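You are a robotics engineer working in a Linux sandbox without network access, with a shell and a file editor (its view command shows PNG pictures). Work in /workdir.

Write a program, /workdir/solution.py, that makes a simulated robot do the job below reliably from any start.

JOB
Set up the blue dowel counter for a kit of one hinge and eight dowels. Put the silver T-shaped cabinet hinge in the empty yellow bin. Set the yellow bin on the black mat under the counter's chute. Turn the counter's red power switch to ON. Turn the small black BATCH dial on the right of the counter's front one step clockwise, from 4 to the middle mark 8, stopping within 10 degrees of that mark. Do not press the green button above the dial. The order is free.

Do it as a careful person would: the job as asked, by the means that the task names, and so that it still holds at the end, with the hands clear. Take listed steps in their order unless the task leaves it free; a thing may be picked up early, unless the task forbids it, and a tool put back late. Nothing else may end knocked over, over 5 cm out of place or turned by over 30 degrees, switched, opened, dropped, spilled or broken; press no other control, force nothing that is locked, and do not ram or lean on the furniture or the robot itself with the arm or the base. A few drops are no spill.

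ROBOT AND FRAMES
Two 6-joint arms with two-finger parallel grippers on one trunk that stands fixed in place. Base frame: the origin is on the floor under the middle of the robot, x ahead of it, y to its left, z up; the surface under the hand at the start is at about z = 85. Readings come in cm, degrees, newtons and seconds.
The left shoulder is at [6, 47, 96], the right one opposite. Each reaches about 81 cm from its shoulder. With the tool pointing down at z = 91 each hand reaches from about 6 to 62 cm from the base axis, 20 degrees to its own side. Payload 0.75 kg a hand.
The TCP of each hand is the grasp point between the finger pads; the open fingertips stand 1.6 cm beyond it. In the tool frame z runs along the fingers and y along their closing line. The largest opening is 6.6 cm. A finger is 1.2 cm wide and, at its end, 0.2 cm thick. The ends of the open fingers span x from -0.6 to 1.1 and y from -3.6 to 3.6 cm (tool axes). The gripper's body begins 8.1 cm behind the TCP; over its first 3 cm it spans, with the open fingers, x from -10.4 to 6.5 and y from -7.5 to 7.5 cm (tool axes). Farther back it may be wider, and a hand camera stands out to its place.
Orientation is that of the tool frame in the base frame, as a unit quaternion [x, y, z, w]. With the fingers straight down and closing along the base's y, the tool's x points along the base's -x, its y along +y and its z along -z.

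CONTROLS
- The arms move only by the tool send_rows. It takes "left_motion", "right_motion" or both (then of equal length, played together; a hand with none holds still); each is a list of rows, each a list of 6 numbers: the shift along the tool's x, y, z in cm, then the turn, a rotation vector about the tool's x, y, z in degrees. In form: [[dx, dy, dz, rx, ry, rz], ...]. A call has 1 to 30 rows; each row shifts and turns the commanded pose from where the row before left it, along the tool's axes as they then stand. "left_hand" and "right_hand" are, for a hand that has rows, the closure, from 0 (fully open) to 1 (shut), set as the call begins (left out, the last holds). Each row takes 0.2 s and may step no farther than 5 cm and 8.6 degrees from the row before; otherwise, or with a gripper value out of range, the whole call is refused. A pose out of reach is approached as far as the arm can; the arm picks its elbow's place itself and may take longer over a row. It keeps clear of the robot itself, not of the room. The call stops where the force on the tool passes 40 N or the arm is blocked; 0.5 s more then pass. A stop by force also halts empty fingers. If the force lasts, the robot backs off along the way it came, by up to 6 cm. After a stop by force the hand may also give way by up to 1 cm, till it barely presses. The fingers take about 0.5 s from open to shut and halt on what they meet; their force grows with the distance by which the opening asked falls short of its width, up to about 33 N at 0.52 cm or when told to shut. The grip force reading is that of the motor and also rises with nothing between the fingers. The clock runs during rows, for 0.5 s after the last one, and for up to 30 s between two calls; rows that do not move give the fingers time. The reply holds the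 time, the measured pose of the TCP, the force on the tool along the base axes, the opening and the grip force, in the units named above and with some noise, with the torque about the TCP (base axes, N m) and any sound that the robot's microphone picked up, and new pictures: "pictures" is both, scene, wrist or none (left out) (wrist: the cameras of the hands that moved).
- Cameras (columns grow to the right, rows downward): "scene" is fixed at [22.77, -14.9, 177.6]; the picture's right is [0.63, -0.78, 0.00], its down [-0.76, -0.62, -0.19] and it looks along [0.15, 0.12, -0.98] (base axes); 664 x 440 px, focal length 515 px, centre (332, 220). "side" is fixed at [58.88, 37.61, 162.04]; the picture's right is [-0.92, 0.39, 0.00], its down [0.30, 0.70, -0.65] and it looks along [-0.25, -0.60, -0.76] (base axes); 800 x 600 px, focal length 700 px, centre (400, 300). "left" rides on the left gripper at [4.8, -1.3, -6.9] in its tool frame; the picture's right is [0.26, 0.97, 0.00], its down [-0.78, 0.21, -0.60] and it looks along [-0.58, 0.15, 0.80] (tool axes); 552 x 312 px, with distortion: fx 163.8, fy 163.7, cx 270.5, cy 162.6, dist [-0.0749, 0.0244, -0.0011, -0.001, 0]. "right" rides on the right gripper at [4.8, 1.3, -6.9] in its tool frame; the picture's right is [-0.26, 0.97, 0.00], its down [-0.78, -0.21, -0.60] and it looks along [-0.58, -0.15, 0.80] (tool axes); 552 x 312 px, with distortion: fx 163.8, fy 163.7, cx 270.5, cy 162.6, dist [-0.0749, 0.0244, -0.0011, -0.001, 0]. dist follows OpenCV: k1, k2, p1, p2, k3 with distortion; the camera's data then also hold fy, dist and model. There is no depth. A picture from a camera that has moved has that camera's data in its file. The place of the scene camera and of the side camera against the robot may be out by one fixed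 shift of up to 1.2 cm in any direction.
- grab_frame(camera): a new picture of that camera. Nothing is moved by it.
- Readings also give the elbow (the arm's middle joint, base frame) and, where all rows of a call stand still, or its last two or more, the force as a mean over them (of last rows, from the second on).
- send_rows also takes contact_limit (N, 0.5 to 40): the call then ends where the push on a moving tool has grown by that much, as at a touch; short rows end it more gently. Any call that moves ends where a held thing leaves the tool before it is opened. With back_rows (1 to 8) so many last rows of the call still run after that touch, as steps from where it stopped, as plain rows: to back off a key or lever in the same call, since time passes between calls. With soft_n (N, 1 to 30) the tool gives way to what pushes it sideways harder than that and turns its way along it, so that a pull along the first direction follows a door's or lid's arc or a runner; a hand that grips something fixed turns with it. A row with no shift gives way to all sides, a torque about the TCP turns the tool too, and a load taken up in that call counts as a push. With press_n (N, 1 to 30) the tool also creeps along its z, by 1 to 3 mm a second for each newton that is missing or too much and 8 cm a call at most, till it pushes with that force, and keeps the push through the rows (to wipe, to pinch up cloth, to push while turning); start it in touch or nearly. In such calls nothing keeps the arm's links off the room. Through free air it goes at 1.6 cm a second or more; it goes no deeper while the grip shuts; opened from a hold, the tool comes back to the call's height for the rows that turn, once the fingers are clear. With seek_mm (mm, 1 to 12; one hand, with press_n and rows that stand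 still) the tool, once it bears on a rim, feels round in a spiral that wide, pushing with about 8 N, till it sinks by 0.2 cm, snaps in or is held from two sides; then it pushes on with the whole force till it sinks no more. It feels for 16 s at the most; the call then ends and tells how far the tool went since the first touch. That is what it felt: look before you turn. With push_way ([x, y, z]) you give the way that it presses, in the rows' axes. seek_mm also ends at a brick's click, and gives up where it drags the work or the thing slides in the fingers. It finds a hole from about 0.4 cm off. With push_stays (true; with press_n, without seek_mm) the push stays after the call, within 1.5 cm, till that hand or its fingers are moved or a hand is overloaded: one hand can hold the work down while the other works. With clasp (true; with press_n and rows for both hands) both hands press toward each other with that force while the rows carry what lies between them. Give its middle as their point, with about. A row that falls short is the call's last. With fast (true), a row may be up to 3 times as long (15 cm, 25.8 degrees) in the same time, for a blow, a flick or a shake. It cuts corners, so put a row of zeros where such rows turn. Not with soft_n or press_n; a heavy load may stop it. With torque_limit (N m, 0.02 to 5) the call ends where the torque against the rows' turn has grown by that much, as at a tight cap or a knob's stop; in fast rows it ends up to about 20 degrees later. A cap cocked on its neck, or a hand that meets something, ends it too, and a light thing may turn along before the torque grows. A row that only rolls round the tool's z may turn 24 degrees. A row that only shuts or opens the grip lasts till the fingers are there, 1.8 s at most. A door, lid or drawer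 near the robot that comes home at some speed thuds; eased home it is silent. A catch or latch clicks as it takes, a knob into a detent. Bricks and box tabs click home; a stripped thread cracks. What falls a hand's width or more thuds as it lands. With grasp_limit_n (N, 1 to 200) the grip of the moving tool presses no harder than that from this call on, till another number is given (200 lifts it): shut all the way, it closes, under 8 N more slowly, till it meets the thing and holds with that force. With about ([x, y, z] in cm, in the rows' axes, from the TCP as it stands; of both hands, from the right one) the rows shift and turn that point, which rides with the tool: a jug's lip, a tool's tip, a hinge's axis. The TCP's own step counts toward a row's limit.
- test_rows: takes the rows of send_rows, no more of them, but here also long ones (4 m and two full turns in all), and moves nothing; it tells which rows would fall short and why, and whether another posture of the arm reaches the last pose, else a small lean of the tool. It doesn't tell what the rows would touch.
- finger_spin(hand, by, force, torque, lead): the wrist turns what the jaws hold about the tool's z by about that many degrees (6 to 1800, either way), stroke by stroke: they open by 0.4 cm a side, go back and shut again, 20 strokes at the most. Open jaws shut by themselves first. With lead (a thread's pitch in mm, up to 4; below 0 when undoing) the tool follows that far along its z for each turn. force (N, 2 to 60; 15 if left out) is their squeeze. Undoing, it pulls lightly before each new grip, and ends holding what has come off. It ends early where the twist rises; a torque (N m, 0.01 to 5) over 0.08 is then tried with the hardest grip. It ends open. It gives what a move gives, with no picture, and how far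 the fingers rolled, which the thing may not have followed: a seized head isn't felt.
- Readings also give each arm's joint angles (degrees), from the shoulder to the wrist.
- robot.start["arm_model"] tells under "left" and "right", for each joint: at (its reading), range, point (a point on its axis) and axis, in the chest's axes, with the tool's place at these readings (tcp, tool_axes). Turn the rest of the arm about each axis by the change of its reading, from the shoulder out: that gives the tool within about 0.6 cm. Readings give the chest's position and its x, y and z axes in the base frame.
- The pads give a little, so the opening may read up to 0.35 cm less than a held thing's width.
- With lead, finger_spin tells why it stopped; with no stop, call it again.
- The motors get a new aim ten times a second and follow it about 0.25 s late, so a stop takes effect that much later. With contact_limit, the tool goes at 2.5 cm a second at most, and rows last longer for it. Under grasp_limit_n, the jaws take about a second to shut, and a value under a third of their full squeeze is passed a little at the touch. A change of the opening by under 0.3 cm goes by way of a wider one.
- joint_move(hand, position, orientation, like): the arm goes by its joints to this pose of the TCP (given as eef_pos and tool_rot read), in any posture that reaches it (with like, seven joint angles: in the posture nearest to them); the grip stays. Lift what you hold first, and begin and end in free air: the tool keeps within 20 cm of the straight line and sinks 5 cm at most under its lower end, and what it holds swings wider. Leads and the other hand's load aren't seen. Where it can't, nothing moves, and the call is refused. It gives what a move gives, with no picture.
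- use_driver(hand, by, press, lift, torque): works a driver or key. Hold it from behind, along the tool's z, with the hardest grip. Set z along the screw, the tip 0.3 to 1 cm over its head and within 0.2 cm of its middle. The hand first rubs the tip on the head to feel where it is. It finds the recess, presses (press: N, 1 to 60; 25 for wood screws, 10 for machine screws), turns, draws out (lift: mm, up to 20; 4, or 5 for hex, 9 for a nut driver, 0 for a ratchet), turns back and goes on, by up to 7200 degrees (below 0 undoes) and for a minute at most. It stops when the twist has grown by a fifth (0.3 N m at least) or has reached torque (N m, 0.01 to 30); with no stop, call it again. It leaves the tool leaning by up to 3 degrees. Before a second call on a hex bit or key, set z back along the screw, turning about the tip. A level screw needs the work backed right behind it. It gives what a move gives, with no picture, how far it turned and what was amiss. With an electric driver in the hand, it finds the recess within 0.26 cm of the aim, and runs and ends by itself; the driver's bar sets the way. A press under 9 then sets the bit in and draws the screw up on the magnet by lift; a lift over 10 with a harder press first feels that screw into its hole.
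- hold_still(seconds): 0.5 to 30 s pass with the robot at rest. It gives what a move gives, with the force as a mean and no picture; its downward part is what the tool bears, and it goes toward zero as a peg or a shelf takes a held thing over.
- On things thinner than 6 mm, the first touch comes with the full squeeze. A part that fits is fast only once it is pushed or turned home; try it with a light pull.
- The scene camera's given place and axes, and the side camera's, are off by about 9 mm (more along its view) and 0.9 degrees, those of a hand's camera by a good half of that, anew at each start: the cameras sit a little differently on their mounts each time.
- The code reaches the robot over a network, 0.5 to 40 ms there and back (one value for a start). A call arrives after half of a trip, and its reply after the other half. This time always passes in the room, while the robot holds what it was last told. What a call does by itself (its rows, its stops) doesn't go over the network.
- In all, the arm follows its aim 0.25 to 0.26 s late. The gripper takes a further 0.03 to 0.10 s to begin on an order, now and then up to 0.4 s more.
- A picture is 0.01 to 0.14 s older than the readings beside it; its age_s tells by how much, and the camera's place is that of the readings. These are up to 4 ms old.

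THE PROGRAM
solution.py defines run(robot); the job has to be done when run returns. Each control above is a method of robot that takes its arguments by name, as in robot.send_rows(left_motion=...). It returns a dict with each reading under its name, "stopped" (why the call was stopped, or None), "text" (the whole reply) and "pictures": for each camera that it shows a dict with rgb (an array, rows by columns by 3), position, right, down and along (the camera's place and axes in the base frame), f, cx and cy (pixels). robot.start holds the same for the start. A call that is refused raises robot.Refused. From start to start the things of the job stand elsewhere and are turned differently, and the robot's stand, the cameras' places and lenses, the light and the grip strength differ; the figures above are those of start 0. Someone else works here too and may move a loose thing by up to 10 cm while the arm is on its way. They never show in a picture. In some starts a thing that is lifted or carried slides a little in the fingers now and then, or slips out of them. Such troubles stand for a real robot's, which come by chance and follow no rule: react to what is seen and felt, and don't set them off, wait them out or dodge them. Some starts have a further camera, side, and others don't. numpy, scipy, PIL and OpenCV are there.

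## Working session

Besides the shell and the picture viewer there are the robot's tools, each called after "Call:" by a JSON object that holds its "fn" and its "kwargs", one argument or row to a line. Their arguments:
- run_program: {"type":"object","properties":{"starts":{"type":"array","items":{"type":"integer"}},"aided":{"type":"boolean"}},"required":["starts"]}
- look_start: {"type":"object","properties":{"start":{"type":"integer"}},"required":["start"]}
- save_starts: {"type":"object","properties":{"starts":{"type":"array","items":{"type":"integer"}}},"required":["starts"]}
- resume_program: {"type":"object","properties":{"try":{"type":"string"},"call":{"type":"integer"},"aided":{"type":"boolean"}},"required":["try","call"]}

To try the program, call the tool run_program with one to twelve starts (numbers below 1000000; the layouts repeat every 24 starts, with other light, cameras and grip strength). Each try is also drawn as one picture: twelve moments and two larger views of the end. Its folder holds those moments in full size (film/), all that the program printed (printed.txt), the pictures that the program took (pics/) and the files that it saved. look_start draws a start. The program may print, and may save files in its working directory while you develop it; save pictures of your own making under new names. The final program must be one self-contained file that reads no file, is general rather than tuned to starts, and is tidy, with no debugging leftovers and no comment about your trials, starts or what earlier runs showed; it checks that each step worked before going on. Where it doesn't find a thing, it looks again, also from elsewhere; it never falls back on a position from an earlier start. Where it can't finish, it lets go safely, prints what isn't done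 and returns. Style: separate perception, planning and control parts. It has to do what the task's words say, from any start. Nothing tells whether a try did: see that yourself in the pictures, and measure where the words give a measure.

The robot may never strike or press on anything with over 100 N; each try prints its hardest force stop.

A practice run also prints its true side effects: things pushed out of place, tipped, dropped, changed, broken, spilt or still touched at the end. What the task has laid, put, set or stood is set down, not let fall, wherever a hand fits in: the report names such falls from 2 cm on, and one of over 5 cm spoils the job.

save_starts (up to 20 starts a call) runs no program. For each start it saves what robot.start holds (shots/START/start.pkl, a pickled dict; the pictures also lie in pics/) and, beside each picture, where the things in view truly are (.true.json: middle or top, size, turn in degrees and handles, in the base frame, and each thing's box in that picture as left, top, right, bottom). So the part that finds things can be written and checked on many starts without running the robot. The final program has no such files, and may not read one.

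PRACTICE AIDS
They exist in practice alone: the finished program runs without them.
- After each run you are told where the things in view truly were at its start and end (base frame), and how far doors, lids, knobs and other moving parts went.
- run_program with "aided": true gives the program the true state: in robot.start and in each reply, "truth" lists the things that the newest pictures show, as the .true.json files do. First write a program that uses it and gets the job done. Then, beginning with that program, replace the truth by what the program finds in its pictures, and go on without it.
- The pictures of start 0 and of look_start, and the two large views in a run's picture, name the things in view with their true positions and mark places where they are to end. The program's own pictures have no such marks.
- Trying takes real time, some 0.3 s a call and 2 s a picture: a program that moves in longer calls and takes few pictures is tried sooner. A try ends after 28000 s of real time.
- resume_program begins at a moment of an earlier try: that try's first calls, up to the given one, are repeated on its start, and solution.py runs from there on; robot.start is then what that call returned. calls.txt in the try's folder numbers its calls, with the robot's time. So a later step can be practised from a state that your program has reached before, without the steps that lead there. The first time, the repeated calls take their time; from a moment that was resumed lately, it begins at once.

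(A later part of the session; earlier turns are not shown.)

Call:
{"fn": "run_program", "kwargs": {
  "starts": [76,79,81,83,84,85,87,88,89,93,66,58],
  "aided": true
}}

```text
start 76: the program ran to its end; ended at 227 s after 183 calls; force stops 0; side effects: none; picture: runs/011_start76/film.png
truly, at the start (base frame, cm): cup hinge middle [42.2, -5.0, 86.5], turned -175.0 degrees; counting bin middle [44.1, 24.0, 87.5], turned -84.0 degrees; dowel counter mat top [49.8, 0.0, 85.8], turned -90.0 degrees; dowel counter power switch middle [59.5, 11.5, 99.0], turned to 0.0 degrees (shut 0.0, open 90.0); dowel counter batch dial middle [59.5, -11.5, 99.0], turned to 0.0 degrees (shut 0.0, open 120.0); cup hinge cup middle [47.5, -4.5, 86.5], turned to -0.0 degrees (shut 0.0, open 100.0); dowel counter count button middle [59.8, -13.0, 107.5], slid to -0.0 (shut 0.0, open 0.5); angle bracket middle [42.2, 45.0, 86.8], turned -147.0 degrees; kit a bag middle [46.8, -32.0, 85.2]; angle bracket middle [49.2, 47.3, 86.8], turned -115.0 degrees; angle bracket middle [44.9, 49.1, 86.8], turned 25.0 degrees
truly, at the end (base frame, cm): cup hinge middle [47.8, -0.4, 86.9], turned -180.0 degrees; counting bin middle [49.7, -0.4, 88.3], turned -90.0 degrees; dowel counter mat top [49.8, 0.0, 85.8], turned -90.0 degrees; dowel counter power switch middle [59.5, 11.5, 99.0], turned to 90.0 degrees (shut 0.0, open 90.0); dowel counter batch dial middle [59.5, -11.5, 99.0], turned to 60.3 degrees (shut 0.0, open 120.0); counting scale article dial middle [43.6, 66.0, 93.8], turned to 0.0 degrees (shut 0.0, open 120.0); angle bracket middle [42.2, 45.0, 86.8], turned -147.0 degrees; angle bracket middle [44.9, 49.1, 86.8], turned 25.0 degrees; angle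 bracket middle [49.2, 47.3, 86.8], turned -115.0 degrees; sealer arm middle [62.8, -63.8, 102.6], turned to -0.0 degrees (shut 0.0, open 24.0); counting scale tare button middle [43.8, 85.0, 93.5], slid to -0.0 (shut 0.0, open 0.5); kit a bag middle [46.8, -32.0, 85.2]; scale pan middle [60.8, 75.0, 94.6], slid to -0.0 (shut -0.3, open 1.4)
truly, parts that move: dowel counter power switch turns from 0 (shut) to 90 (open) degrees: 0 at the start, 0 to 90 on the way, 90 at the end; dowel counter batch dial turns from 0 (shut) to 120 (open) degrees: 0 at the start, 0 to 60.3 on the way, 60.3 at the end; cup hinge cup turns from 0 (shut) to 100 (open) degrees: -0 at the start, -0 to -0 on the way, 0 at the end; dowel counter count button slides from 0 (shut) to 5 (open) mm: -0 at the start, -0 to -0 on the way, -0 at the end; counting scale article dial turns from 0 (shut) to 120 (open) degrees: 0 at the start, 0 to 0 on the way, 0 at the end; counting scale tare button slides from 0 (shut) to 5 (open) mm: -0 at the start, -0 to -0 on the way, -0 at the end; scale pan slides from -3 (shut) to 14 (open) mm: -0 at the start, -0 to -0 on the way, -0 at the end; sealer arm turns from 0 (shut) to 24 (open) degrees: -0 at the start, -0 to -0 on the way, -0 at the end
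Done: turn the batch dial to 8
Done: put the hinge in the bin
Done: set the bin on the mat
Done: turn the power switch on

start 79: the program ran to its end; ended at 228 s after 183 calls; force stops 0; side effects: none; picture: runs/011_start79/film.png
truly, at the start (base frame, cm): cup hinge middle [36.8, -13.6, 86.5], turned 146.0 degrees; counting bin middle [42.4, 13.9, 87.5], turned -56.0 degrees; dowel counter mat top [44.8, -15.0, 85.8], turned -90.0 degrees; dowel counter power switch middle [54.5, -3.5, 99.0], turned to 0.0 degrees (shut 0.0, open 90.0); dowel counter batch dial middle [54.5, -26.5, 99.0], turned to 0.0 degrees (shut 0.0, open 120.0); dowel counter count button middle [54.8, -28.0, 107.5], slid to -0.0 (shut 0.0, open 0.5); cup hinge cup middle [41.2, -16.5, 86.5], turned to -0.0 degrees (shut 0.0, open 100.0); angle bracket middle [37.2, 30.0, 86.8], turned -147.0 degrees; angle bracket middle [44.2, 32.3, 86.8], turned -115.0 degrees; angle bracket middle [39.9, 34.1, 86.8], turned 25.0 degrees; kit a bag middle [41.8, -47.0, 85.2]
truly, at the end (base frame, cm): cup hinge middle [43.0, -14.4, 86.9], turned 180.0 degrees; counting bin middle [44.8, -15.0, 88.3], turned -90.0 degrees; dowel counter mat top [44.8, -15.0, 85.8], turned -90.0 degrees; dowel counter power switch middle [54.5, -3.5, 99.0], turned to 90.0 degrees (shut 0.0, open 90.0); dowel counter batch dial middle [54.5, -26.5, 99.0], turned to 60.3 degrees (shut 0.0, open 120.0); counting scale article dial middle [38.6, 51.0, 93.8], turned to 0.0 degrees (shut 0.0, open 120.0); counting scale tare button middle [38.8, 70.0, 93.5], slid to -0.0 (shut 0.0, open 0.5); kit a bag middle [41.8, -47.0, 85.2]; scale pan middle [55.8, 60.0, 94.6], slid to -0.0 (shut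 -0.3, open 1.4); angle bracket middle [39.9, 34.1, 86.8], turned 25.0 degrees; dowel counter count button middle [54.8, -28.0, 107.5], slid to -0.0 (shut 0.0, open 0.5); sealer arm middle [57.8, -78.8, 102.6], turned to -0.0 degrees (shut 0.0, open 24.0); angle bracket middle [37.2, 30.0, 86.8], turned -147.0 degrees; angle bracket middle [44.2, 32.3, 86.8], turned -115.0 degrees
truly, parts that move: dowel counter power switch turns from 0 (shut) to 90 (open) degrees: 0 at the start, 0 to 90 on the way, 90 at the end; dowel counter batch dial turns from 0 (shut) to 120 (open) degrees: 0 at the start, 0 to 60.3 on the way, 60.3 at the end; dowel counter count button slides from 0 (shut) to 5 (open) mm: -0 at the start, -0 to -0 on the way, -0 at the end; cup hinge cup turns from 0 (shut) to 100 (open) degrees: -0 at the start, -0 to -0 on the way, 0 at the end; counting scale article dial turns from 0 (shut) to 120 (open) degrees: 0 at the start, 0 to 0 on the way, 0 at the end; counting scale tare button slides from 0 (shut) to 5 (open) mm: -0 at the start, -0 to -0 on the way, -0 at the end; scale pan slides from -3 (shut) to 14 (open) mm: -0 at the start, -0 to -0 on the way, -0 at the end; sealer arm turns from 0 (shut) to 24 (open) degrees: -0 at the start, -0 to -0 on the way, -0 at the end
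Done: turn the batch dial to 8
Done: put the hinge in the bin
Done: set the bin on the mat
Done: turn the power switch on

start 81: the program ran to its end; ended at 272 s after 219 calls; force stops 0; side effects: none; picture: runs/011_start81/film.png
truly, at the start (base frame, cm): cup hinge middle [39.8, -9.5, 86.5], turned -18.0 degrees; counting bin middle [40.8, 13.6, 87.5], turned 89.0 degrees; dowel counter mat top [44.8, -5.0, 85.8], turned -90.0 degrees; dowel counter power switch middle [54.5, 6.5, 99.0], turned to 0.0 degrees (shut 0.0, open 90.0); dowel counter batch dial middle [54.5, -16.5, 99.0], turned to 0.0 degrees (shut 0.0, open 120.0); dowel counter count button middle [54.8, -18.0, 107.5], slid to -0.0 (shut 0.0, open 0.5); cup hinge cup middle [34.8, -7.8, 86.5], turned to -0.0 degrees (shut 0.0, open 100.0); kit a bag middle [41.8, -37.0, 85.2]; angle bracket middle [37.2, 40.0, 86.8], turned -147.0 degrees; angle bracket middle [44.2, 42.3, 86.8], turned -115.0 degrees; angle bracket middle [39.9, 44.1, 86.8], turned 25.0 degrees; kit b bag middle [62.8, -37.0, 85.2]
truly, at the end (base frame, cm): cup hinge middle [46.5, -4.8, 87.0], turned 0.0 degrees; counting bin middle [44.4, -4.9, 88.3], turned 90.0 degrees; dowel counter mat top [44.8, -5.0, 85.8], turned -90.0 degrees; dowel counter power switch middle [54.5, 6.5, 99.0], turned to 90.0 degrees (shut 0.0, open 90.0); dowel counter batch dial middle [54.5, -16.5, 99.0], turned to 59.4 degrees (shut 0.0, open 120.0); counting scale article dial middle [38.6, 61.0, 93.8], turned to 0.0 degrees (shut 0.0, open 120.0); angle bracket middle [39.9, 44.1, 86.8], turned 25.0 degrees; angle bracket middle [37.2, 40.0, 86.8], turned -147.0 degrees; counting scale tare button middle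 [38.8, 80.0, 93.5], slid to -0.0 (shut 0.0, open 0.5); sealer arm middle [57.8, -68.8, 102.6], turned to -0.0 degrees (shut 0.0, open 24.0); angle bracket middle [44.2, 42.3, 86.8], turned -115.0 degrees; scale pan middle [55.8, 70.0, 94.6], slid to -0.0 (shut -0.3, open 1.4); kit a bag middle [41.8, -37.0, 85.2]
truly, parts that move: dowel counter power switch turns from 0 (shut) to 90 (open) degrees: 0 at the start, 0 to 90 on the way, 90 at the end; dowel counter batch dial turns from 0 (shut) to 120 (open) degrees: 0 at the start, 0 to 59.4 on the way, 59.4 at the end; dowel counter count button slides from 0 (shut) to 5 (open) mm: -0 at the start, -0 to -0 on the way, -0 at the end; cup hinge cup turns from 0 (shut) to 100 (open) degrees: -0 at the start, -0 to 1.1 on the way, 1 at the end; counting scale article dial turns from 0 (shut) to 120 (open) degrees: 0 at the start, 0 to 0 on the way, 0 at the end; counting scale tare button slides from 0 (shut) to 5 (open) mm: -0 at the start, -0 to -0 on the way, -0 at the end; scale pan slides from -3 (shut) to 14 (open) mm: -0 at the start, -0 to -0 on the way, -0 at the end; sealer arm turns from 0 (shut) to 24 (open) degrees: -0 at the start, -0 to -0 on the way, -0 at the end
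Setback: the left arm stopped: stopped in row 9 (left hand): the held thing left the tool; the commanded pose is now the measured one.
Done: turn the batch dial to 8
Done: put the hinge in the bin
Done: set the bin on the mat
Done: turn the power switch on

start 83: the program ran to its end; ended at 216 s after 175 calls; force stops 0; side effects: none; picture: runs/011_start83/film.png
truly, at the start (base frame, cm): cup hinge middle [37.5, 8.2, 86.5], turned 50.0 degrees; counting bin middle [45.1, 26.0, 87.5], turned -110.0 degrees; dowel counter mat top [44.8, 5.0, 85.8], turned -90.0 degrees; dowel counter power switch middle [54.5, 16.5, 99.0], turned to 0.0 degrees (shut 0.0, open 90.0); dowel counter batch dial middle [54.5, -6.5, 99.0], turned to 0.0 degrees (shut 0.0, open 120.0); cup hinge cup middle [34.1, 4.1, 86.5], turned to -0.0 degrees (shut 0.0, open 100.0); dowel counter count button middle [54.8, -8.0, 107.5], slid to -0.0 (shut 0.0, open 0.5); angle bracket middle [37.2, 50.0, 86.8], turned -147.0 degrees; angle bracket middle [44.2, 52.3, 86.8], turned -115.0 degrees; angle bracket middle [39.9, 54.1, 86.8], turned 25.0 degrees; kit a bag middle [41.8, -27.0, 85.2]; counting scale article dial middle [38.6, 71.0, 93.8], turned to 0.0 degrees (shut 0.0, open 120.0)
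truly, at the end (base frame, cm): cup hinge middle [46.3, 5.4, 86.9], turned 18.0 degrees; counting bin middle [44.0, 4.8, 88.3], turned -91.0 degrees; dowel counter mat top [44.8, 5.0, 85.8], turned -90.0 degrees; dowel counter power switch middle [54.5, 16.5, 99.0], turned to 90.0 degrees (shut 0.0, open 90.0); dowel counter batch dial middle [54.5, -6.5, 99.0], turned to 59.6 degrees (shut 0.0, open 120.0); counting scale article dial middle [38.6, 71.0, 93.8], turned to 0.0 degrees (shut 0.0, open 120.0); angle bracket middle [37.2, 50.0, 86.8], turned -147.0 degrees; angle bracket middle [39.9, 54.1, 86.8], turned 25.0 degrees; sealer arm middle [57.8, -58.8, 102.6], turned to -0.0 degrees (shut 0.0, open 24.0); angle bracket middle [44.2, 52.3, 86.8], turned -115.0 degrees; scale pan middle [55.8, 80.0, 94.6], slid to -0.0 (shut -0.3, open 1.4); counting scale tare button middle [38.8, 90.0, 93.5], slid to -0.0 (shut 0.0, open 0.5); kit a bag middle [41.8, -27.0, 85.2]
truly, parts that move: dowel counter power switch turns from 0 (shut) to 90 (open) degrees: 0 at the start, 0 to 90 on the way, 90 at the end; dowel counter batch dial turns from 0 (shut) to 120 (open) degrees: 0 at the start, 0 to 59.6 on the way, 59.6 at the end; cup hinge cup turns from 0 (shut) to 100 (open) degrees: -0 at the start, -0 to -0 on the way, 0 at the end; dowel counter count button slides from 0 (shut) to 5 (open) mm: -0 at the start, -0 to -0 on the way, -0 at the end; counting scale article dial turns from 0 (shut) to 120 (open) degrees: 0 at the start, 0 to 0 on the way, 0 at the end; counting scale tare button slides from 0 (shut) to 5 (open) mm: -0 at the start, -0 to -0 on the way, -0 at the end; scale pan slides from -3 (shut) to 14 (open) mm: -0 at the start, -0 to -0 on the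 way, -0 at the end; sealer arm turns from 0 (shut) to 24 (open) degrees: -0 at the start, -0 to -0 on the way, -0 at the end
Done: turn the batch dial to 8
Done: put the hinge in the bin
Done: set the bin on the mat
Done: turn the power switch on

start 84: the program ran to its end; ended at 219 s after 181 calls; force stops 0; side effects: none; picture: runs/011_start84/film.png
truly, at the start (base frame, cm): cup hinge middle [39.5, 2.1, 86.5], turned 19.0 degrees; counting bin middle [42.7, 24.9, 87.5], turned 176.0 degrees; dowel counter mat top [44.8, -5.0, 85.8], turned -90.0 degrees; dowel counter power switch middle [54.5, 6.5, 99.0], turned to 0.0 degrees (shut 0.0, open 90.0); dowel counter batch dial middle [54.5, -16.5, 99.0], turned to 0.0 degrees (shut 0.0, open 120.0); cup hinge cup middle [34.5, 0.4, 86.5], turned to -0.0 degrees (shut 0.0, open 100.0); dowel counter count button middle [54.8, -18.0, 107.5], slid to -0.0 (shut 0.0, open 0.5); angle bracket middle [37.2, 40.0, 86.8], turned -147.0 degrees; angle bracket middle [44.2, 42.3, 86.8], turned -115.0 degrees; kit a bag middle [41.8, -37.0, 85.2]; angle bracket middle [39.9, 44.1, 86.8], turned 25.0 degrees
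truly, at the end (base frame, cm): cup hinge middle [46.3, -5.3, 87.0], turned -21.0 degrees; counting bin middle [44.6, -4.8, 88.3], turned 90.0 degrees; dowel counter mat top [44.8, -5.0, 85.8], turned -90.0 degrees; dowel counter power switch middle [54.5, 6.5, 99.0], turned to 90.0 degrees (shut 0.0, open 90.0); dowel counter batch dial middle [54.5, -16.5, 99.0], turned to 59.0 degrees (shut 0.0, open 120.0); angle bracket middle [39.9, 44.1, 86.8], turned 25.0 degrees; angle bracket middle [37.2, 40.0, 86.8], turned -147.0 degrees; sealer arm middle [57.8, -68.8, 102.6], turned to -0.0 degrees (shut 0.0, open 24.0); angle bracket middle [44.2, 42.3, 86.8], turned -115.0 degrees; scale pan middle [55.8, 70.0, 94.6], slid to -0.0 (shut -0.3, open 1.4); kit a bag middle [41.8, -37.0, 85.2]
truly, parts that move: dowel counter power switch turns from 0 (shut) to 90 (open) degrees: 0 at the start, 0 to 90 on the way, 90 at the end; dowel counter batch dial turns from 0 (shut) to 120 (open) degrees: 0 at the start, 0 to 59 on the way, 59 at the end; cup hinge cup turns from 0 (shut) to 100 (open) degrees: -0 at the start, -0 to 1 on the way, 0.9 at the end; dowel counter count button slides from 0 (shut) to 5 (open) mm: -0 at the start, -0 to -0 on the way, -0 at the end; counting scale article dial turns from 0 (shut) to 120 (open) degrees: 0 at the start, 0 to 0 on the way, 0 at the end; counting scale tare button slides from 0 (shut) to 5 (open) mm: -0 at the start, -0 to -0 on the way, -0 at the end; scale pan slides from -3 (shut) to 14 (open) mm: -0 at the start, -0 to -0 on the way, -0 at the end; sealer arm turns from 0 (shut) to 24 (open) degrees: -0 at the start, -0 to -0 on the way, -0 at the end
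Done: turn the batch dial to 8
Done: put the hinge in the bin
Done: set the bin on the mat
Done: turn the power switch on

start 85: the program ran to its end; ended at 259 s after 208 calls; force stops 0; side effects: none; picture: runs/011_start85/film.png
truly, at the start (base frame, cm): cup hinge middle [41.3, -12.3, 86.5], turned -161.0 degrees; counting bin middle [46.7, 20.5, 87.5], turned 104.0 degrees; dowel counter mat top [44.8, -5.0, 85.8], turned -90.0 degrees; dowel counter power switch middle [54.5, 6.5, 99.0], turned to 0.0 degrees (shut 0.0, open 90.0); dowel counter batch dial middle [54.5, -16.5, 99.0], turned to 0.0 degrees (shut 0.0, open 120.0); dowel counter count button middle [54.8, -18.0, 107.5], slid to -0.0 (shut 0.0, open 0.5); cup hinge cup middle [46.3, -10.6, 86.5], turned to -0.0 degrees (shut 0.0, open 100.0); kit a bag middle [41.8, -37.0, 85.2]; angle bracket middle [37.2, 40.0, 86.8], turned -147.0 degrees; angle bracket middle [44.2, 42.3, 86.8], turned -115.0 degrees; angle bracket middle [39.9, 44.1, 86.8], turned 25.0 degrees
truly, at the end (base frame, cm): cup hinge middle [42.8, -5.2, 86.9], turned -179.0 degrees; counting bin middle [44.8, -4.9, 88.3], turned 91.0 degrees; dowel counter mat top [44.8, -5.0, 85.8], turned -90.0 degrees; dowel counter power switch middle [54.5, 6.5, 99.0], turned to 90.0 degrees (shut 0.0, open 90.0); dowel counter batch dial middle [54.5, -16.5, 99.0], turned to 59.9 degrees (shut 0.0, open 120.0); sealer arm middle [57.8, -68.8, 102.6], turned to -0.0 degrees (shut 0.0, open 24.0); angle bracket middle [44.2, 42.3, 86.8], turned -115.0 degrees; kit a bag middle [41.8, -37.0, 85.2]
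truly, parts that move: dowel counter power switch turns from 0 (shut) to 90 (open) degrees: 0 at the start, 0 to 90 on the way, 90 at the end; dowel counter batch dial turns from 0 (shut) to 120 (open) degrees: 0 at the start, 0 to 59.9 on the way, 59.9 at the end; dowel counter count button slides from 0 (shut) to 5 (open) mm: -0 at the start, -0 to -0 on the way, -0 at the end; cup hinge cup turns from 0 (shut) to 100 (open) degrees: -0 at the start, -0 to -0 on the way, -0 at the end; counting scale article dial turns from 0 (shut) to 120 (open) degrees: 0 at the start, 0 to 0 on the way, 0 at the end; counting scale tare button slides from 0 (shut) to 5 (open) mm: -0 at the start, -0 to -0 on the way, -0 at the end; scale pan slides from -3 (shut) to 14 (open) mm: -0 at the start, -0 to -0 on the way, -0 at the end; sealer arm turns from 0 (shut) to 24 (open) degrees: -0 at the start, -0 to -0 on the way, -0 at the end
Done: turn the batch dial to 8
Done: put the hinge in the bin
Done: set the bin on the mat
Done: turn the power switch on

start 87: the program ran to its end; ended at 230 s after 188 calls; force stops 0; side effects: none; picture: runs/011_start87/film.png
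truly, at the start (base frame, cm): cup hinge middle [37.1, -8.0, 86.5], turned -35.0 degrees; counting bin middle [52.0, 25.8, 87.5], turned -124.0 degrees; dowel counter mat top [44.8, -5.0, 85.8], turned -90.0 degrees; dowel counter power switch middle [54.5, 6.5, 99.0], turned to 0.0 degrees (shut 0.0, open 90.0); dowel counter batch dial middle [54.5, -16.5, 99.0], turned to 0.0 degrees (shut 0.0, open 120.0); cup hinge cup middle [32.8, -5.0, 86.5], turned to -0.0 degrees (shut 0.0, open 100.0); dowel counter count button middle [54.8, -18.0, 107.5], slid to -0.0 (shut 0.0, open 0.5); angle bracket middle [37.2, 40.0, 86.8], turned -147.0 degrees; kit a bag middle [41.8, -37.0, 85.2]; angle bracket middle [44.2, 42.3, 86.8], turned -115.0 degrees; angle bracket middle [39.9, 44.1, 86.8], turned 25.0 degrees
truly, at the end (base frame, cm): cup hinge middle [45.7, -3.9, 87.0], turned 41.0 degrees; counting bin middle [44.4, -5.2, 88.3], turned -90.0 degrees; dowel counter mat top [44.8, -5.0, 85.8], turned -90.0 degrees; dowel counter power switch middle [54.5, 6.5, 99.0], turned to 90.0 degrees (shut 0.0, open 90.0); dowel counter batch dial middle [54.5, -16.5, 99.0], turned to 60.5 degrees (shut 0.0, open 120.0); counting scale article dial middle [38.6, 61.0, 93.8], turned to 0.0 degrees (shut 0.0, open 120.0); angle bracket middle [39.9, 44.1, 86.8], turned 25.0 degrees; counting scale tare button middle [38.8, 80.0, 93.5], slid to -0.0 (shut 0.0, open 0.5); angle bracket middle [37.2, 40.0, 86.8], turned -147.0 degrees; sealer arm middle [57.8, -68.8, 102.6], turned to -0.0 degrees (shut 0.0, open 24.0); angle bracket middle [44.2, 42.3, 86.8], turned -115.0 degrees; scale pan middle [55.8, 70.0, 94.6], slid to -0.0 (shut -0.3, open 1.4); kit a bag middle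 [41.8, -37.0, 85.2]
truly, parts that move: dowel counter power switch turns from 0 (shut) to 90 (open) degrees: 0 at the start, 0 to 90 on the way, 90 at the end; dowel counter batch dial turns from 0 (shut) to 120 (open) degrees: 0 at the start, 0 to 60.5 on the way, 60.5 at the end; cup hinge cup turns from 0 (shut) to 100 (open) degrees: -0 at the start, -0 to 0.3 on the way, 0.2 at the end; dowel counter count button slides from 0 (shut) to 5 (open) mm: -0 at the start, -0 to -0 on the way, -0 at the end; counting scale article dial turns from 0 (shut) to 120 (open) degrees: 0 at the start, 0 to 0 on the way, 0 at the end; counting scale tare button slides from 0 (shut) to 5 (open) mm: -0 at the start, -0 to -0 on the way, -0 at the end; scale pan slides from -3 (shut) to 14 (open) mm: -0 at the start, -0 to -0 on the way, -0 at the end; sealer arm turns from 0 (shut) to 24 (open) degrees: -0 at the start, -0 to -0 on the way, -0 at the end
Done: turn the batch dial to 8
Done: put the hinge in the bin
Done: set the bin on the mat
Done: turn the power switch on

start 88: the program ran to its end; ended at 208 s after 167 calls; force stops 0; side effects: none; picture: runs/011_start88/film.png
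truly, at the start (base frame, cm): cup hinge middle [45.0, -2.5, 86.5], turned -160.0 degrees; counting bin middle [49.2, 21.6, 87.5], turned 128.0 degrees; dowel counter mat top [49.8, 0.0, 85.8], turned -90.0 degrees; dowel counter power switch middle [59.5, 11.5, 99.0], turned to 0.0 degrees (shut 0.0, open 90.0); dowel counter batch dial middle [59.5, -11.5, 99.0], turned to 0.0 degrees (shut 0.0, open 120.0); cup hinge cup middle [50.0, -0.8, 86.5], turned to -0.0 degrees (shut 0.0, open 100.0); dowel counter count button middle [59.8, -13.0, 107.5], slid to -0.0 (shut 0.0, open 0.5); angle bracket middle [42.2, 45.0, 86.8], turned -147.0 degrees; kit a bag middle [46.8, -32.0, 85.2]; angle bracket middle [49.2, 47.3, 86.8], turned -115.0 degrees; angle bracket middle [44.9, 49.1, 86.8], turned 25.0 degrees
truly, at the end (base frame, cm): cup hinge middle [47.9, 0.2, 86.9], turned -180.0 degrees; counting bin middle [49.7, 0.1, 88.3], turned 90.0 degrees; dowel counter mat top [49.8, 0.0, 85.8], turned -90.0 degrees; dowel counter power switch middle [59.5, 11.5, 99.0], turned to 90.0 degrees (shut 0.0, open 90.0); dowel counter batch dial middle [59.5, -11.5, 99.0], turned to 59.5 degrees (shut 0.0, open 120.0); angle bracket middle [42.2, 45.0, 86.8], turned -147.0 degrees; angle bracket middle [44.9, 49.1, 86.8], turned 25.0 degrees; angle bracket middle [49.2, 47.3, 86.8], turned -115.0 degrees; sealer arm middle [62.8, -63.8, 102.6], turned to -0.0 degrees (shut 0.0, open 24.0); kit a bag middle [46.8, -32.0, 85.2]
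truly, parts that move: dowel counter power switch turns from 0 (shut) to 90 (open) degrees: 0 at the start, 0 to 90 on the way, 90 at the end; dowel counter batch dial turns from 0 (shut) to 120 (open) degrees: 0 at the start, 0 to 59.5 on the way, 59.5 at the end; cup hinge cup turns from 0 (shut) to 100 (open) degrees: -0 at the start, -0 to -0 on the way, 0 at the end; dowel counter count button slides from 0 (shut) to 5 (open) mm: -0 at the start, -0 to -0 on the way, -0 at the end; counting scale article dial turns from 0 (shut) to 120 (open) degrees: 0 at the start, 0 to 0 on the way, 0 at the end; counting scale tare button slides from 0 (shut) to 5 (open) mm: -0 at the start, -0 to -0 on the way, -0 at the end; scale pan slides from -3 (shut) to 14 (open) mm: -0 at the start, -0 to -0 on the way, -0 at the end; sealer arm turns from 0 (shut) to 24 (open) degrees: -0 at the start, -0 to -0 on the way, -0 at the end
Done: turn the batch dial to 8
Done: put the hinge in the bin
Done: set the bin on the mat
Done: turn the power switch on

start 89: the program ran to its end; ended at 203 s after 163 calls; force stops 0; side effects: none; picture: runs/011_start89/film.png
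truly, at the start (base frame, cm): cup hinge middle [43.8, 10.8, 86.5], turned -63.0 degrees; counting bin middle [39.0, 34.7, 87.5], turned -2.0 degrees; dowel counter mat top [44.8, 5.0, 85.8], turned -90.0 degrees; dowel counter power switch middle [54.5, 16.5, 99.0], turned to 0.0 degrees (shut 0.0, open 90.0); dowel counter batch dial middle [54.5, -6.5, 99.0], turned to 0.0 degrees (shut 0.0, open 120.0); dowel counter count button middle [54.8, -8.0, 107.5], slid to -0.0 (shut 0.0, open 0.5); cup hinge cup middle [41.4, 15.6, 86.5], turned to -0.0 degrees (shut 0.0, open 100.0); kit a bag middle [41.8, -27.0, 85.2]; angle bracket middle [37.2, 50.0, 86.8], turned -147.0 degrees; angle bracket middle [44.2, 52.3, 86.8], turned -115.0 degrees; angle bracket middle [39.9, 54.1, 86.8], turned 25.0 degrees
truly, at the end (base frame, cm): cup hinge middle [42.5, 4.6, 86.9], turned -160.0 degrees; counting bin middle [43.9, 5.0, 88.3], turned -90.0 degrees; dowel counter mat top [44.8, 5.0, 85.8], turned -90.0 degrees; dowel counter power switch middle [54.5, 16.5, 99.0], turned to 90.0 degrees (shut 0.0, open 90.0); dowel counter batch dial middle [54.5, -6.5, 99.0], turned to 60.2 degrees (shut 0.0, open 120.0); angle bracket middle [37.2, 50.0, 86.8], turned -147.0 degrees; sealer arm middle [57.8, -58.8, 102.6], turned to -0.0 degrees (shut 0.0, open 24.0); kit a bag middle [41.8, -27.0, 85.2]
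truly, parts that move: dowel counter power switch turns from 0 (shut) to 90 (open) degrees: 0 at the start, 0 to 90 on the way, 90 at the end; dowel counter batch dial turns from 0 (shut) to 120 (open) degrees: 0 at the start, 0 to 60.2 on the way, 60.2 at the end; dowel counter count button slides from 0 (shut) to 5 (open) mm: -0 at the start, -0 to -0 on the way, -0 at the end; cup hinge cup turns from 0 (shut) to 100 (open) degrees: -0 at the start, -0 to 0.1 on the way, 0 at the end; counting scale article dial turns from 0 (shut) to 120 (open) degrees: 0 at the start, 0 to 0 on the way, 0 at the end; scale pan slides from -3 (shut) to 14 (open) mm: -0 at the start, -0 to -0 on the way, -0 at the end; counting scale tare button slides from 0 (shut) to 5 (open) mm: -0 at the start, -0 to -0 on the way, -0 at the end; sealer arm turns from 0 (shut) to 24 (open) degrees: -0 at the start, -0 to -0 on the way, -0 at the end
Done: turn the batch dial to 8
Done: put the hinge in the bin
Done: set the bin on the mat
Done: turn the power switch on

start 93: the program ran to its end; ended at 963 s after 722 calls; force stops 0; side effects: none; picture: runs/011_start93/film.png
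truly, at the start (base frame, cm): cup hinge middle [39.1, -8.2, 86.5], turned -41.0 degrees; counting bin middle [36.5, 26.1, 87.5], turned 21.0 degrees; dowel counter mat top [44.8, -5.0, 85.8], turned -90.0 degrees; dowel counter power switch middle [54.5, 6.5, 99.0], turned to 0.0 degrees (shut 0.0, open 90.0); dowel counter batch dial middle [54.5, -16.5, 99.0], turned to 0.0 degrees (shut 0.0, open 120.0); cup hinge cup middle [35.1, -4.7, 86.5], turned to -0.0 degrees (shut 0.0, open 100.0); dowel counter count button middle [54.8, -18.0, 107.5], slid to -0.0 (shut 0.0, open 0.5); angle bracket middle [37.2, 40.0, 86.8], turned -147.0 degrees; kit a bag middle [41.8, -37.0, 85.2]; angle bracket middle [44.2, 42.3, 86.8], turned -115.0 degrees; angle bracket middle [39.9, 44.1, 86.8], turned 25.0 degrees
truly, at the end (base frame, cm): cup hinge middle [46.5, -3.7, 86.5], turned 8.0 degrees; counting bin middle [44.6, 15.0, 87.5], turned 90.0 degrees; dowel counter mat top [44.8, -5.0, 85.8], turned -90.0 degrees; dowel counter power switch middle [54.5, 6.5, 99.0], turned to 90.0 degrees (shut 0.0, open 90.0); dowel counter batch dial middle [54.5, -16.5, 99.0], turned to 60.5 degrees (shut 0.0, open 120.0); counting scale article dial middle [38.6, 61.0, 93.8], turned to 0.0 degrees (shut 0.0, open 120.0); angle bracket middle [39.9, 44.1, 86.8], turned 25.0 degrees; angle bracket middle [37.2, 40.0, 86.8], turned -147.0 degrees; sealer arm middle [57.8, -68.8, 102.6], turned to -0.0 degrees (shut 0.0, open 24.0); angle bracket middle [44.2, 42.3, 86.8], turned -115.0 degrees; scale pan middle [55.8, 70.0, 94.6], slid to -0.0 (shut -0.3, open 1.4); kit a bag middle [41.8, -37.0, 85.2]
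truly, parts that move: dowel counter power switch turns from 0 (shut) to 90 (open) degrees: 0 at the start, 0 to 90 on the way, 90 at the end; dowel counter batch dial turns from 0 (shut) to 120 (open) degrees: 0 at the start, 0 to 60.5 on the way, 60.5 at the end; cup hinge cup turns from 0 (shut) to 100 (open) degrees: -0 at the start, -0 to -0 on the way, 0 at the end; dowel counter count button slides from 0 (shut) to 5 (open) mm: -0 at the start, -0 to -0 on the way, -0 at the end; counting scale article dial turns from 0 (shut) to 120 (open) degrees: 0 at the start, 0 to 0 on the way, 0 at the end; counting scale tare button slides from 0 (shut) to 5 (open) mm: -0 at the start, -0 to -0 on the way, -0 at the end; scale pan slides from -3 (shut) to 14 (open) mm: -0 at the start, -0 to -0 on the way, -0 at the end; sealer arm turns from 0 (shut) to 24 (open) degrees: -0 at the start, -0 to -0 on the way, -0 at the end
Done: turn the batch dial to 8
Not done: put the hinge in the bin
Not done: set the bin on the mat
Done: turn the power switch on

start 66: the program ran to its end; ended at 272 s after 223 calls; force stops 0; side effects: none; picture: runs/011_start66/film.png
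truly, at the start (base frame, cm): cup hinge middle [50.8, -10.8, 86.5], turned -144.0 degrees; counting bin middle [47.4, 14.5, 87.5], turned 158.0 degrees; dowel counter mat top [54.8, -5.0, 85.8], turned -90.0 degrees; dowel counter power switch middle [64.5, 6.5, 99.0], turned to 0.0 degrees (shut 0.0, open 90.0); dowel counter batch dial middle [64.5, -16.5, 99.0], turned to 0.0 degrees (shut 0.0, open 120.0); sealer arm middle [67.8, -68.8, 102.6], turned to -0.0 degrees (shut 0.0, open 24.0); cup hinge cup middle [55.1, -7.7, 86.5], turned to -0.0 degrees (shut 0.0, open 100.0); angle bracket middle [47.2, 40.0, 86.8], turned -147.0 degrees
truly, at the end (base frame, cm): cup hinge middle [51.8, -4.2, 86.9], turned 160.0 degrees; counting bin middle [54.8, -4.9, 88.3], turned 90.0 degrees; dowel counter mat top [54.8, -5.0, 85.8], turned -90.0 degrees; dowel counter power switch middle [64.5, 6.5, 99.0], turned to 89.8 degrees (shut 0.0, open 90.0); dowel counter batch dial middle [64.5, -16.5, 99.0], turned to 59.6 degrees (shut 0.0, open 120.0); counting scale article dial middle [48.6, 61.0, 93.8], turned to 0.0 degrees (shut 0.0, open 120.0); angle bracket middle [47.2, 40.0, 86.8], turned -147.0 degrees; angle bracket middle [49.9, 44.1, 86.8], turned 25.0 degrees; counting scale tare button middle [48.8, 80.0, 93.5], slid to -0.0 (shut 0.0, open 0.5); angle bracket middle [54.2, 42.3, 86.8], turned -115.0 degrees; kit a bag middle [51.8, -37.0, 85.2]; sealer arm middle [67.8, -68.8, 102.6], turned to -0.0 degrees (shut 0.0, open 24.0)
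truly, parts that move: dowel counter power switch turns from 0 (shut) to 90 (open) degrees: 0 at the start, 0 to 89.8 on the way, 89.8 at the end; dowel counter batch dial turns from 0 (shut) to 120 (open) degrees: 0 at the start, 0 to 59.6 on the way, 59.6 at the end; sealer arm turns from 0 (shut) to 24 (open) degrees: -0 at the start, -0 to -0 on the way, -0 at the end; cup hinge cup turns from 0 (shut) to 100 (open) degrees: -0 at the start, -0 to -0 on the way, 0 at the end; counting scale article dial turns from 0 (shut) to 120 (open) degrees: 0 at the start, 0 to 0 on the way, 0 at the end; counting scale tare button slides from 0 (shut) to 5 (open) mm: -0 at the start, -0 to -0 on the way, -0 at the end; dowel counter count button slides from 0 (shut) to 5 (open) mm: -0 at the start, -0 to -0 on the way, -0 at the end; scale pan slides from -3 (shut) to 14 (open) mm: -0 at the start, -0 to -0 on the way, -0 at the end
Done: turn the batch dial to 8
Done: put the hinge in the bin
Done: set the bin on the mat
Done: turn the power switch on

start 58: the program ran to its end; ended at 293 s after 230 calls; force stops 0; side effects: none; picture: runs/011_start58/film.png
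truly, at the start (base frame, cm): cup hinge middle [47.7, 4.7, 86.5], turned -39.0 degrees; counting bin middle [47.1, 22.5, 87.5], turned 19.0 degrees; dowel counter mat top [49.8, 0.0, 85.8], turned -90.0 degrees; dowel counter power switch middle [59.5, 11.5, 99.0], turned to 0.0 degrees (shut 0.0, open 90.0); dowel counter batch dial middle [59.5, -11.5, 99.0], turned to 0.0 degrees (shut 0.0, open 120.0); cup hinge cup middle [43.6, 8.1, 86.5], turned to -0.0 degrees (shut 0.0, open 100.0); angle bracket middle [42.2, 45.0, 86.8], turned -147.0 degrees; dowel counter count button middle [59.8, -13.0, 107.5], slid to -0.0 (shut 0.0, open 0.5); angle bracket middle [49.2, 47.3, 86.8], turned -115.0 degrees; angle bracket middle [44.9, 49.1, 86.8], turned 25.0 degrees; kit a bag middle [46.8, -32.0, 85.2]
truly, at the end (base frame, cm): cup hinge middle [49.7, -2.1, 86.9], turned -100.0 degrees; counting bin middle [49.7, 0.1, 88.3], turned 90.0 degrees; dowel counter mat top [49.8, 0.0, 85.8], turned -90.0 degrees; dowel counter power switch middle [59.5, 11.5, 99.0], turned to 90.0 degrees (shut 0.0, open 90.0); dowel counter batch dial middle [59.5, -11.5, 99.0], turned to 60.4 degrees (shut 0.0, open 120.0); angle bracket middle [42.2, 45.0, 86.8], turned -147.0 degrees; angle bracket middle [44.9, 49.1, 86.8], turned 25.0 degrees; angle bracket middle [49.2, 47.3, 86.8], turned -115.0 degrees; sealer arm middle [62.8, -63.8, 102.6], turned to -0.0 degrees (shut 0.0, open 24.0); kit a bag middle [46.8, -32.0, 85.2]
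truly, parts that move: dowel counter power switch turns from 0 (shut) to 90 (open) degrees: 0 at the start, 0 to 90 on the way, 90 at the end; dowel counter batch dial turns from 0 (shut) to 120 (open) degrees: 0 at the start, 0 to 60.4 on the way, 60.4 at the end; cup hinge cup turns from 0 (shut) to 100 (open) degrees: -0 at the start, -0 to -0 on the way, 0 at the end; dowel counter count button slides from 0 (shut) to 5 (open) mm: -0 at the start, -0 to -0 on the way, -0 at the end; counting scale article dial turns from 0 (shut) to 120 (open) degrees: 0 at the start, 0 to 0 on the way, 0 at the end; counting scale tare button slides from 0 (shut) to 5 (open) mm: -0 at the start, -0 to -0 on the way, -0 at the end; scale pan slides from -3 (shut) to 14 (open) mm: -0 at the start, -0 to -0 on the way, -0 at the end; sealer arm turns from 0 (shut) to 24 (open) degrees: -0 at the start, -0 to -0 on the way, -0 at the end
Setback: the hinge isn't where it was.
Done: turn the batch dial to 8
Done: put the hinge in the bin
Done: set the bin on the mat
Done: turn the power switch on
```

```bash
cd /workdir/dev; python summ.py 011 | cut -c1-330; grep -E '^ plan|hinge|SETBACK' ../runs/011_start93/dev.txt | cut -c1-150 | head -40
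```

```text
== 011_start58 cpu 66.387080067 cams ['scene', 'right', 'left', 'side']
   SETBACK the hinge isn't where it was
   plans hl7.5 hl7.7 hr6.3 hl1.9 bl8.0 | knobs -57.5 3.0 -45.5 45.0 | gaps 1.05 1.64 1.6 0.23 1.09 | touch -0.01 0.50 -0.56 -0.46 -0.13 0.47
   bin 0.1 0.1 0.2 0.2 > 0.2 0.1 0.1 0.1 > 0.1 0.1 0.1 0.1 0.1 > 0.1 None 0.1 0.1 0.1 > 0.1 0.1 0.1 | hinge 0.1 0.1 0.1 0.2 > 0.3(.54) 0.3 0.1 0.1 > 0.1 0.3 0.3 0.3 > 0.3(.58) 0.3 0.2 0.2 > 0.2 0.1 0.1
== 011_start66 cpu 68.443950953 cams ['scene', 'right', 'left', 'side']
   plans hr7.0 hl3.1 hl3.2 bl7.0 | knobs -58.0 1.0 -44.5 44.5 | gaps 1.04 1.6 1.6 0.24 1.08 | touch -0.08 1.06 -0.06 0.06 -0.16 -0.15
   bin 0.1 0.1 0.4 0.3 > 0.4 1.5 1.5 0.1 0.8 0.3 > 1.0/90 1.2 1.3 0.1 0.2 0.1 > 0.1 0.2 0.3 | hinge 0.4(.57) 0.4 0.2 0.2 > 0.2(.53) 0.3 0.1 0.1 > 0.3(.47) 0.2 0.2 0.2 > 0.0 0.3 0.2
== 011_start76 cpu 45.478610692 cams ['scene', 'right', 'left', 'side']
   plans hl2.8 hl3.4 bl1.5 | knobs -60.0 1.5 -44.0 44.5 | gaps 1.05 1.64 0.23 1.07 | touch 0.05 0.30 0.16 0.59
   bin 0.2 0.1 0.1 0.1 > 0.1 0.4 0.3 0.2 0.3 > 0.4 0.1 0.2 | hinge 0.4 0.4 0.2 0.2 > 0.2(.59) 0.4 0.4 0.6 > 0.6 0.3 0.3
== 011_start79 cpu 35.86798066 cams ['scene', 'right', 'left', 'side']
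   plans hl6.7 hl7.4 br3.9 | knobs -58.0 2.0 -44.0 44.5 | gaps 1.06 1.62 0.25 1.09 | touch -0.13 0.17 -0.14 -0.16
   bin 0.5 0.5 0.5 0.5 > 0.5 0.2 0.5 0.3 0.3 > 0.3 0.1 0.1 | hinge 0.3 0.3 0.3 0.2 > 0.2 0.9 0.4 0.2(.58) > 0.4(.57) 0.2 0.2
== 011_start81 cpu 58.860416087 cams ['scene', 'right', 'left', 'side']
   SETBACK the left arm stopped: stopped in row 9 (left hand): the held thing left the tool; the commanded pose is now the measured one
   plans hl5.1 hl5.2 hl5.0 bl1.4 | knobs -60.0 -0.5 -45.0 44.5 | gaps 1.05 1.61 1.62 0.23 1.09 | touch -0.13 -0.09 0.30 -0.03 0.16
   bin 0.4 0.4 0.3 0.3 > 0.3 0.4 0.3 0.3 > 0.3 0.4 0.4 0.3 0.3 > 0.2 0.3 0.3 | hinge 0.2 0.2 0.2 0.1 > 0.3 0.1 0.3 0.1 > 0.3 0.3 0.1 0.1 > 0.1 0.2 0.2
== 011_start83 cpu 46.376339427 cams ['scene', 'right', 'left', 'side']
   plans hl3.3 hl3.3 bl8.1 | knobs -59.5 0.5 -46.5 44.0 | gaps 1.04 1.59 0.23 1.08 | touch -0.39 -0.09 0.03 0.30
   bin 0.4 0.4 0.4 0.3 > 0.3 0.4 0.4 0.2 0.3 > 0.4 0.2 0.1 | hinge 0.4 0.4 0.2 0.2 > 0.2 0.7 0.5 0.4 > 0.7 0.2 0.2
== 011_start84 cpu 46.163124083 cams ['scene', 'right', 'left', 'side']
   plans hl2.4 hl2.5 bl3.9 | knobs -59.5 -0.5 -45.5 42.5 | gaps 1.04 1.6 0.23 1.08 | touch -0.30 -0.03 0.05 0.37
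   bin 0.1 0.1 0.1 0.1 > 0.1 0.1 0.1 0.1 0.1 > 0.1 0.2 0.1 | hinge 0.3 0.3 0.1 0.3 > 0.1 0.6 0.4 0.4 > 0.4 0.3 0.1
== 011_start85 cpu 47.035613651 cams ['scene', 'right', 'left', 'side']
   plans hr4.2 hl1.8 hl1.9 bl1.8 | knobs -59.0 1.5 -46.0 43.5 | gaps 1.03 1.6 1.6 0.23 1.08 | touch -0.32 -0.06 -0.07 0.01 0.02 0.38
   bin 0.1 0.1 0.1 0.1 > 0.1 0.1 0.1 0.1 0.1 > 0.1 None 0.1 0.2 0.3 > 0.2 0.3 0.3 | hinge 0.4(.47) 0.4(.55) 0.3(.53) 0.3 > 0.3(.56) 0.4 0.2 0.2 > 0.2 0.2 0.2 0.4 > 0.2 0.2 0.2
== 011_start87 cpu 51.421342215 cams ['scene', 'right', 'left', 'side']
   plans hl4.7 hl4.4 bl7.7 | knobs -58.5 3.5 -44.5 45.5 | gaps 1.05 1.6 0.23 1.07 | touch -0.06 -0.15 -0.04 0.21
   bin 0.2 0.1 0.1 0.1 > 0.1 1.6 0.7 0.7 0.1 0.2 0.4 > 0.5 0.1 0.1 | hinge 0.5 0.5 0.4 0.4 > 0.1 1.1 1.1 0.4 > 0.4 0.4 0.4
== 011_start88 cpu 33.377748981 cams ['scene', 'right', 'left', 'side']
   plans hl4.5 hl4.3 bl2.0 | knobs -58.0 2.0 -44.5 44.0 | gaps 1.05 1.65 0.24 1.08 | touch 0.04 0.78 -0.17 -0.03
   bin 0.1 0.1 0.1 0.1 > 0.1 None 0.1 0.1 0.2 > 0.1 0.2 0.2 | hinge 0.4(.53) 0.4 0.2 0.1 > 0.4 0.1 0.1 0.2 > 0.2 0.3(.46) 0.3(.46)
== 011_start89 cpu 33.622391912 cams ['scene', 'right', 'left', 'side']
   plans hl3.0 hl3.1 bl2.7 | knobs -59.5 1.5 -45.5 45.5 | gaps 1.06 1.6 0.23 1.06 | touch -0.29 -0.24 -0.03 0.74
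   bin 0.9 0.9 0.9 0.9 > 0.9 0.9 0.9 0.9 0.9 > 0.9 0.1 0.1 | hinge 0.0 0.2 0.0 0.0 > 0.0 0.4 0.5 0.1 > 0.1 0.2 0.2
== 011_start93 cpu 309.449736658 cams ['scene', 'right', 'left', 'side']
   adapt NONE
   adapt NONE
   plans hl6.2 hl6.2 hr8.2 bl53.0 bl51.8 bl51.4 bl51.4 bl51.4 bl51.4 bl51.4 bl51.4 bl51.4 bl51.4 bl51.4 bl51.4 bl51.4 bl51.4 bl51.4 bl51.4 bl51.4 bl51.4 | knobs -60.0 0.5 -45.5 45.0 | gaps 1.06 0.26 0.26 0.26 0.26 0.26 0.26 0.26 0.26 0.26 0.26 0.26 0.26 0.26 0.26 0.26 0.26 0.26 0.26 1.09 | touch 0.08 0.36 -0.07 -0.04 0.07 0.33 0
   bin 0.7 0.7 0.7 0.7 0.7 0.2 0.2 > 0.2 0.4 0.2 0.5 > 0.6 0.4 0.1 0.3 > 0.1 0.2 0.1 0.2 > 0.2 0.4 0.4 0.2 > 0.2 0.4 0.3 0.3 > 0.2 0.5 0.4 0.3 > 0.2 0.2 0.1 0.2 > 0.1 0.4 0.2 0.1 > 0.1 0.3 0.1 0.2 > 0.2 0.4 0.1 0.2 > 0.1 0.4 0.4 0.3 > 0.2 0.4 0.5 0.2 > 0.2 0.3 0.1 0.2 > 0.3 0.3 0.2 0.1 > 0.1 0.2 0.2 0.1 > 0.1 0.4 0.2 0.2 > 0.2 0
  hinge [-16.8  -3.6   0.8] 138 sc 0.72 true [-16.7  -3.2   1.5] 139 0.9s
 plan the batch dial ('right', 1.8, -1, array([0., 0., 8.]))
 plan the batch dial ('right', 1.8, -1, array([0., 0., 8.]))
  hinge [-16.8  -3.6   0.8] 138 sc 0.80 true [-16.7  -3.2   1.5] 139 0.8s
 plan the hinge: the hinge left cost 6.2 z [ 0.42 -0.39 -0.82] y [-0.68 -0.74  0.  ] goal [-17.6   32.04   0.4 ] -168 2.5s
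 plan the hinge: the hinge left cost 6.2 z [ 0.42 -0.39 -0.82] y [-0.68 -0.74  0.  ] goal [-17.6   32.04   0.4 ] -168 3.5s
  hinge [-16.8  -3.4   0.8] 138 sc 0.83 true [-16.7  -3.2   1.5] 139 0.9s
  adapt the hinge left cost 2.7 z [ 0.42 -0.39 -0.82] y [-0.68 -0.74  0.  ] goal [-17.59  32.04   0.4 ] -169
  hinge [-14.   -1.4   0.8] 166 sc 0.54 true [-12.8  -0.4   1.6] 178 0.8s
 plan the hinge: the hinge right cost 8.2 z [ 0.56 -0.13 -0.82] y [-0.23 -0.97  0.  ] goal [-15.86   3.49   0.8 ] 166 5.0s
  hinge [-9.2  1.4  0.8] -171 sc 0.74 true [-9.3  1.3  1.5] -172 0.9s
 plan the hinge: the bin left cost 53.0 z [ 0. -0. -1.] y [0.93 0.37 0.  ] goal [-15.  20.   0.] -25 9.2s
  hinge [-9.2  1.2  0.8] -171 sc 0.80 true [-9.3  1.3  1.5] -172 1.0s
  hinge [-9.2  1.2  0.8] -171 sc 0.80 true [-9.3  1.3  1.5] -172 1.0s
  hinge [-9.2  1.2  0.8] -171 sc 0.79 true [-9.3  1.3  1.5] -172 0.9s
  hinge [-9.2  1.2  0.8] -173 sc 0.87 true [-9.3  1.3  1.5] -172 0.9s
 plan the hinge: the bin left cost 51.8 z [-0. -0. -1.] y [ 0.42  0.91 -0.  ] goal [-11.  20.   0.] 0 3.5s
  hinge [-9.2  1.2  0.8] -173 sc 0.87 true [-9.3  1.3  1.5] -172 0.9s
  hinge [-9.2  1.2  0.8] -173 sc 0.87 true [-9.3  1.3  1.5] -172 0.9s
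  hinge [-9.2  1.2  0.8] -173 sc 0.89 true [-9.3  1.3  1.5] -172 0.9s
  hinge [-9.2  1.2  0.8] -173 sc 0.87 true [-9.3  1.3  1.5] -172 0.8s
 plan the hinge: the bin left cost 51.4 z [ 0. -0. -1.] y [ 0.02  1.   -0.  ] goal [-15.  20.   0.] 0 2.6s
  hinge [-9.2  1.2  0.8] -173 sc 0.88 true [-9.3  1.3  1.5] -172 0.7s
  hinge [-9.2  1.2  0.8] -173 sc 0.88 true [-9.3  1.3  1.5] -172 0.7s
  hinge [-9.2  1.2  0.8] -173 sc 0.89 true [-9.3  1.3  1.5] -172 0.8s
  hinge [-9.2  1.2  0.8] -173 sc 0.87 true [-9.3  1.3  1.5] -172 0.7s
 plan the hinge: the bin left cost 51.4 z [ 0. -0. -1.] y [-0.  1. -0.] goal [-11.  20.   0.] 0 2.3s
  hinge [-9.2  1.2  0.8] -173 sc 0.87 true [-9.3  1.3  1.5] -172 0.8s
  hinge [-9.2  1.2  0.8] -173 sc 0.88 true [-9.3  1.3  1.5] -172 0.8s
  hinge [-9.2  1.2  0.8] -173 sc 0.89 true [-9.3  1.3  1.5] -172 0.8s
  hinge [-9.2  1.2  0.8] -173 sc 0.87 true [-9.3  1.3  1.5] -172 0.7s
 plan the hinge: the bin left cost 51.4 z [ 0. -0. -1.] y [ 0. -1.  0.] goal [-15.  20.   0.] 180 2.4s
  hinge [-9.2  1.2  0.8] -171 sc 0.87 true [-9.3  1.3  1.5] -172 0.8s
  hinge [-9.2  1.2  0.8] -172 sc 0.78 true [-9.3  1.3  1.5] -172 0.8s
  hinge [-9.2  1.2  0.8] -171 sc 0.78 true [-9.3  1.3  1.5] -172 0.8s
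  hinge [-9.2  1.2  0.8] -173 sc 0.87 true [-9.3  1.3  1.5] -172 0.7s
 plan the hinge: the bin left cost 51.4 z [ 0. -0. -1.] y [-0. -1.  0.] goal [-11.  20.   0.] 180 2.3s
  hinge [-9.2  1.2  0.8] -171 sc 0.84 true [-9.3  1.3  1.5] -172 0.8s
  hinge [-9.2  1.2  0.8] -171 sc 0.80 true [-9.3  1.3  1.5] -172 0.8s
  hinge [-9.2  1.2  0.8] -171 sc 0.82 true [-9.3  1.3  1.5] -172 0.8s
```

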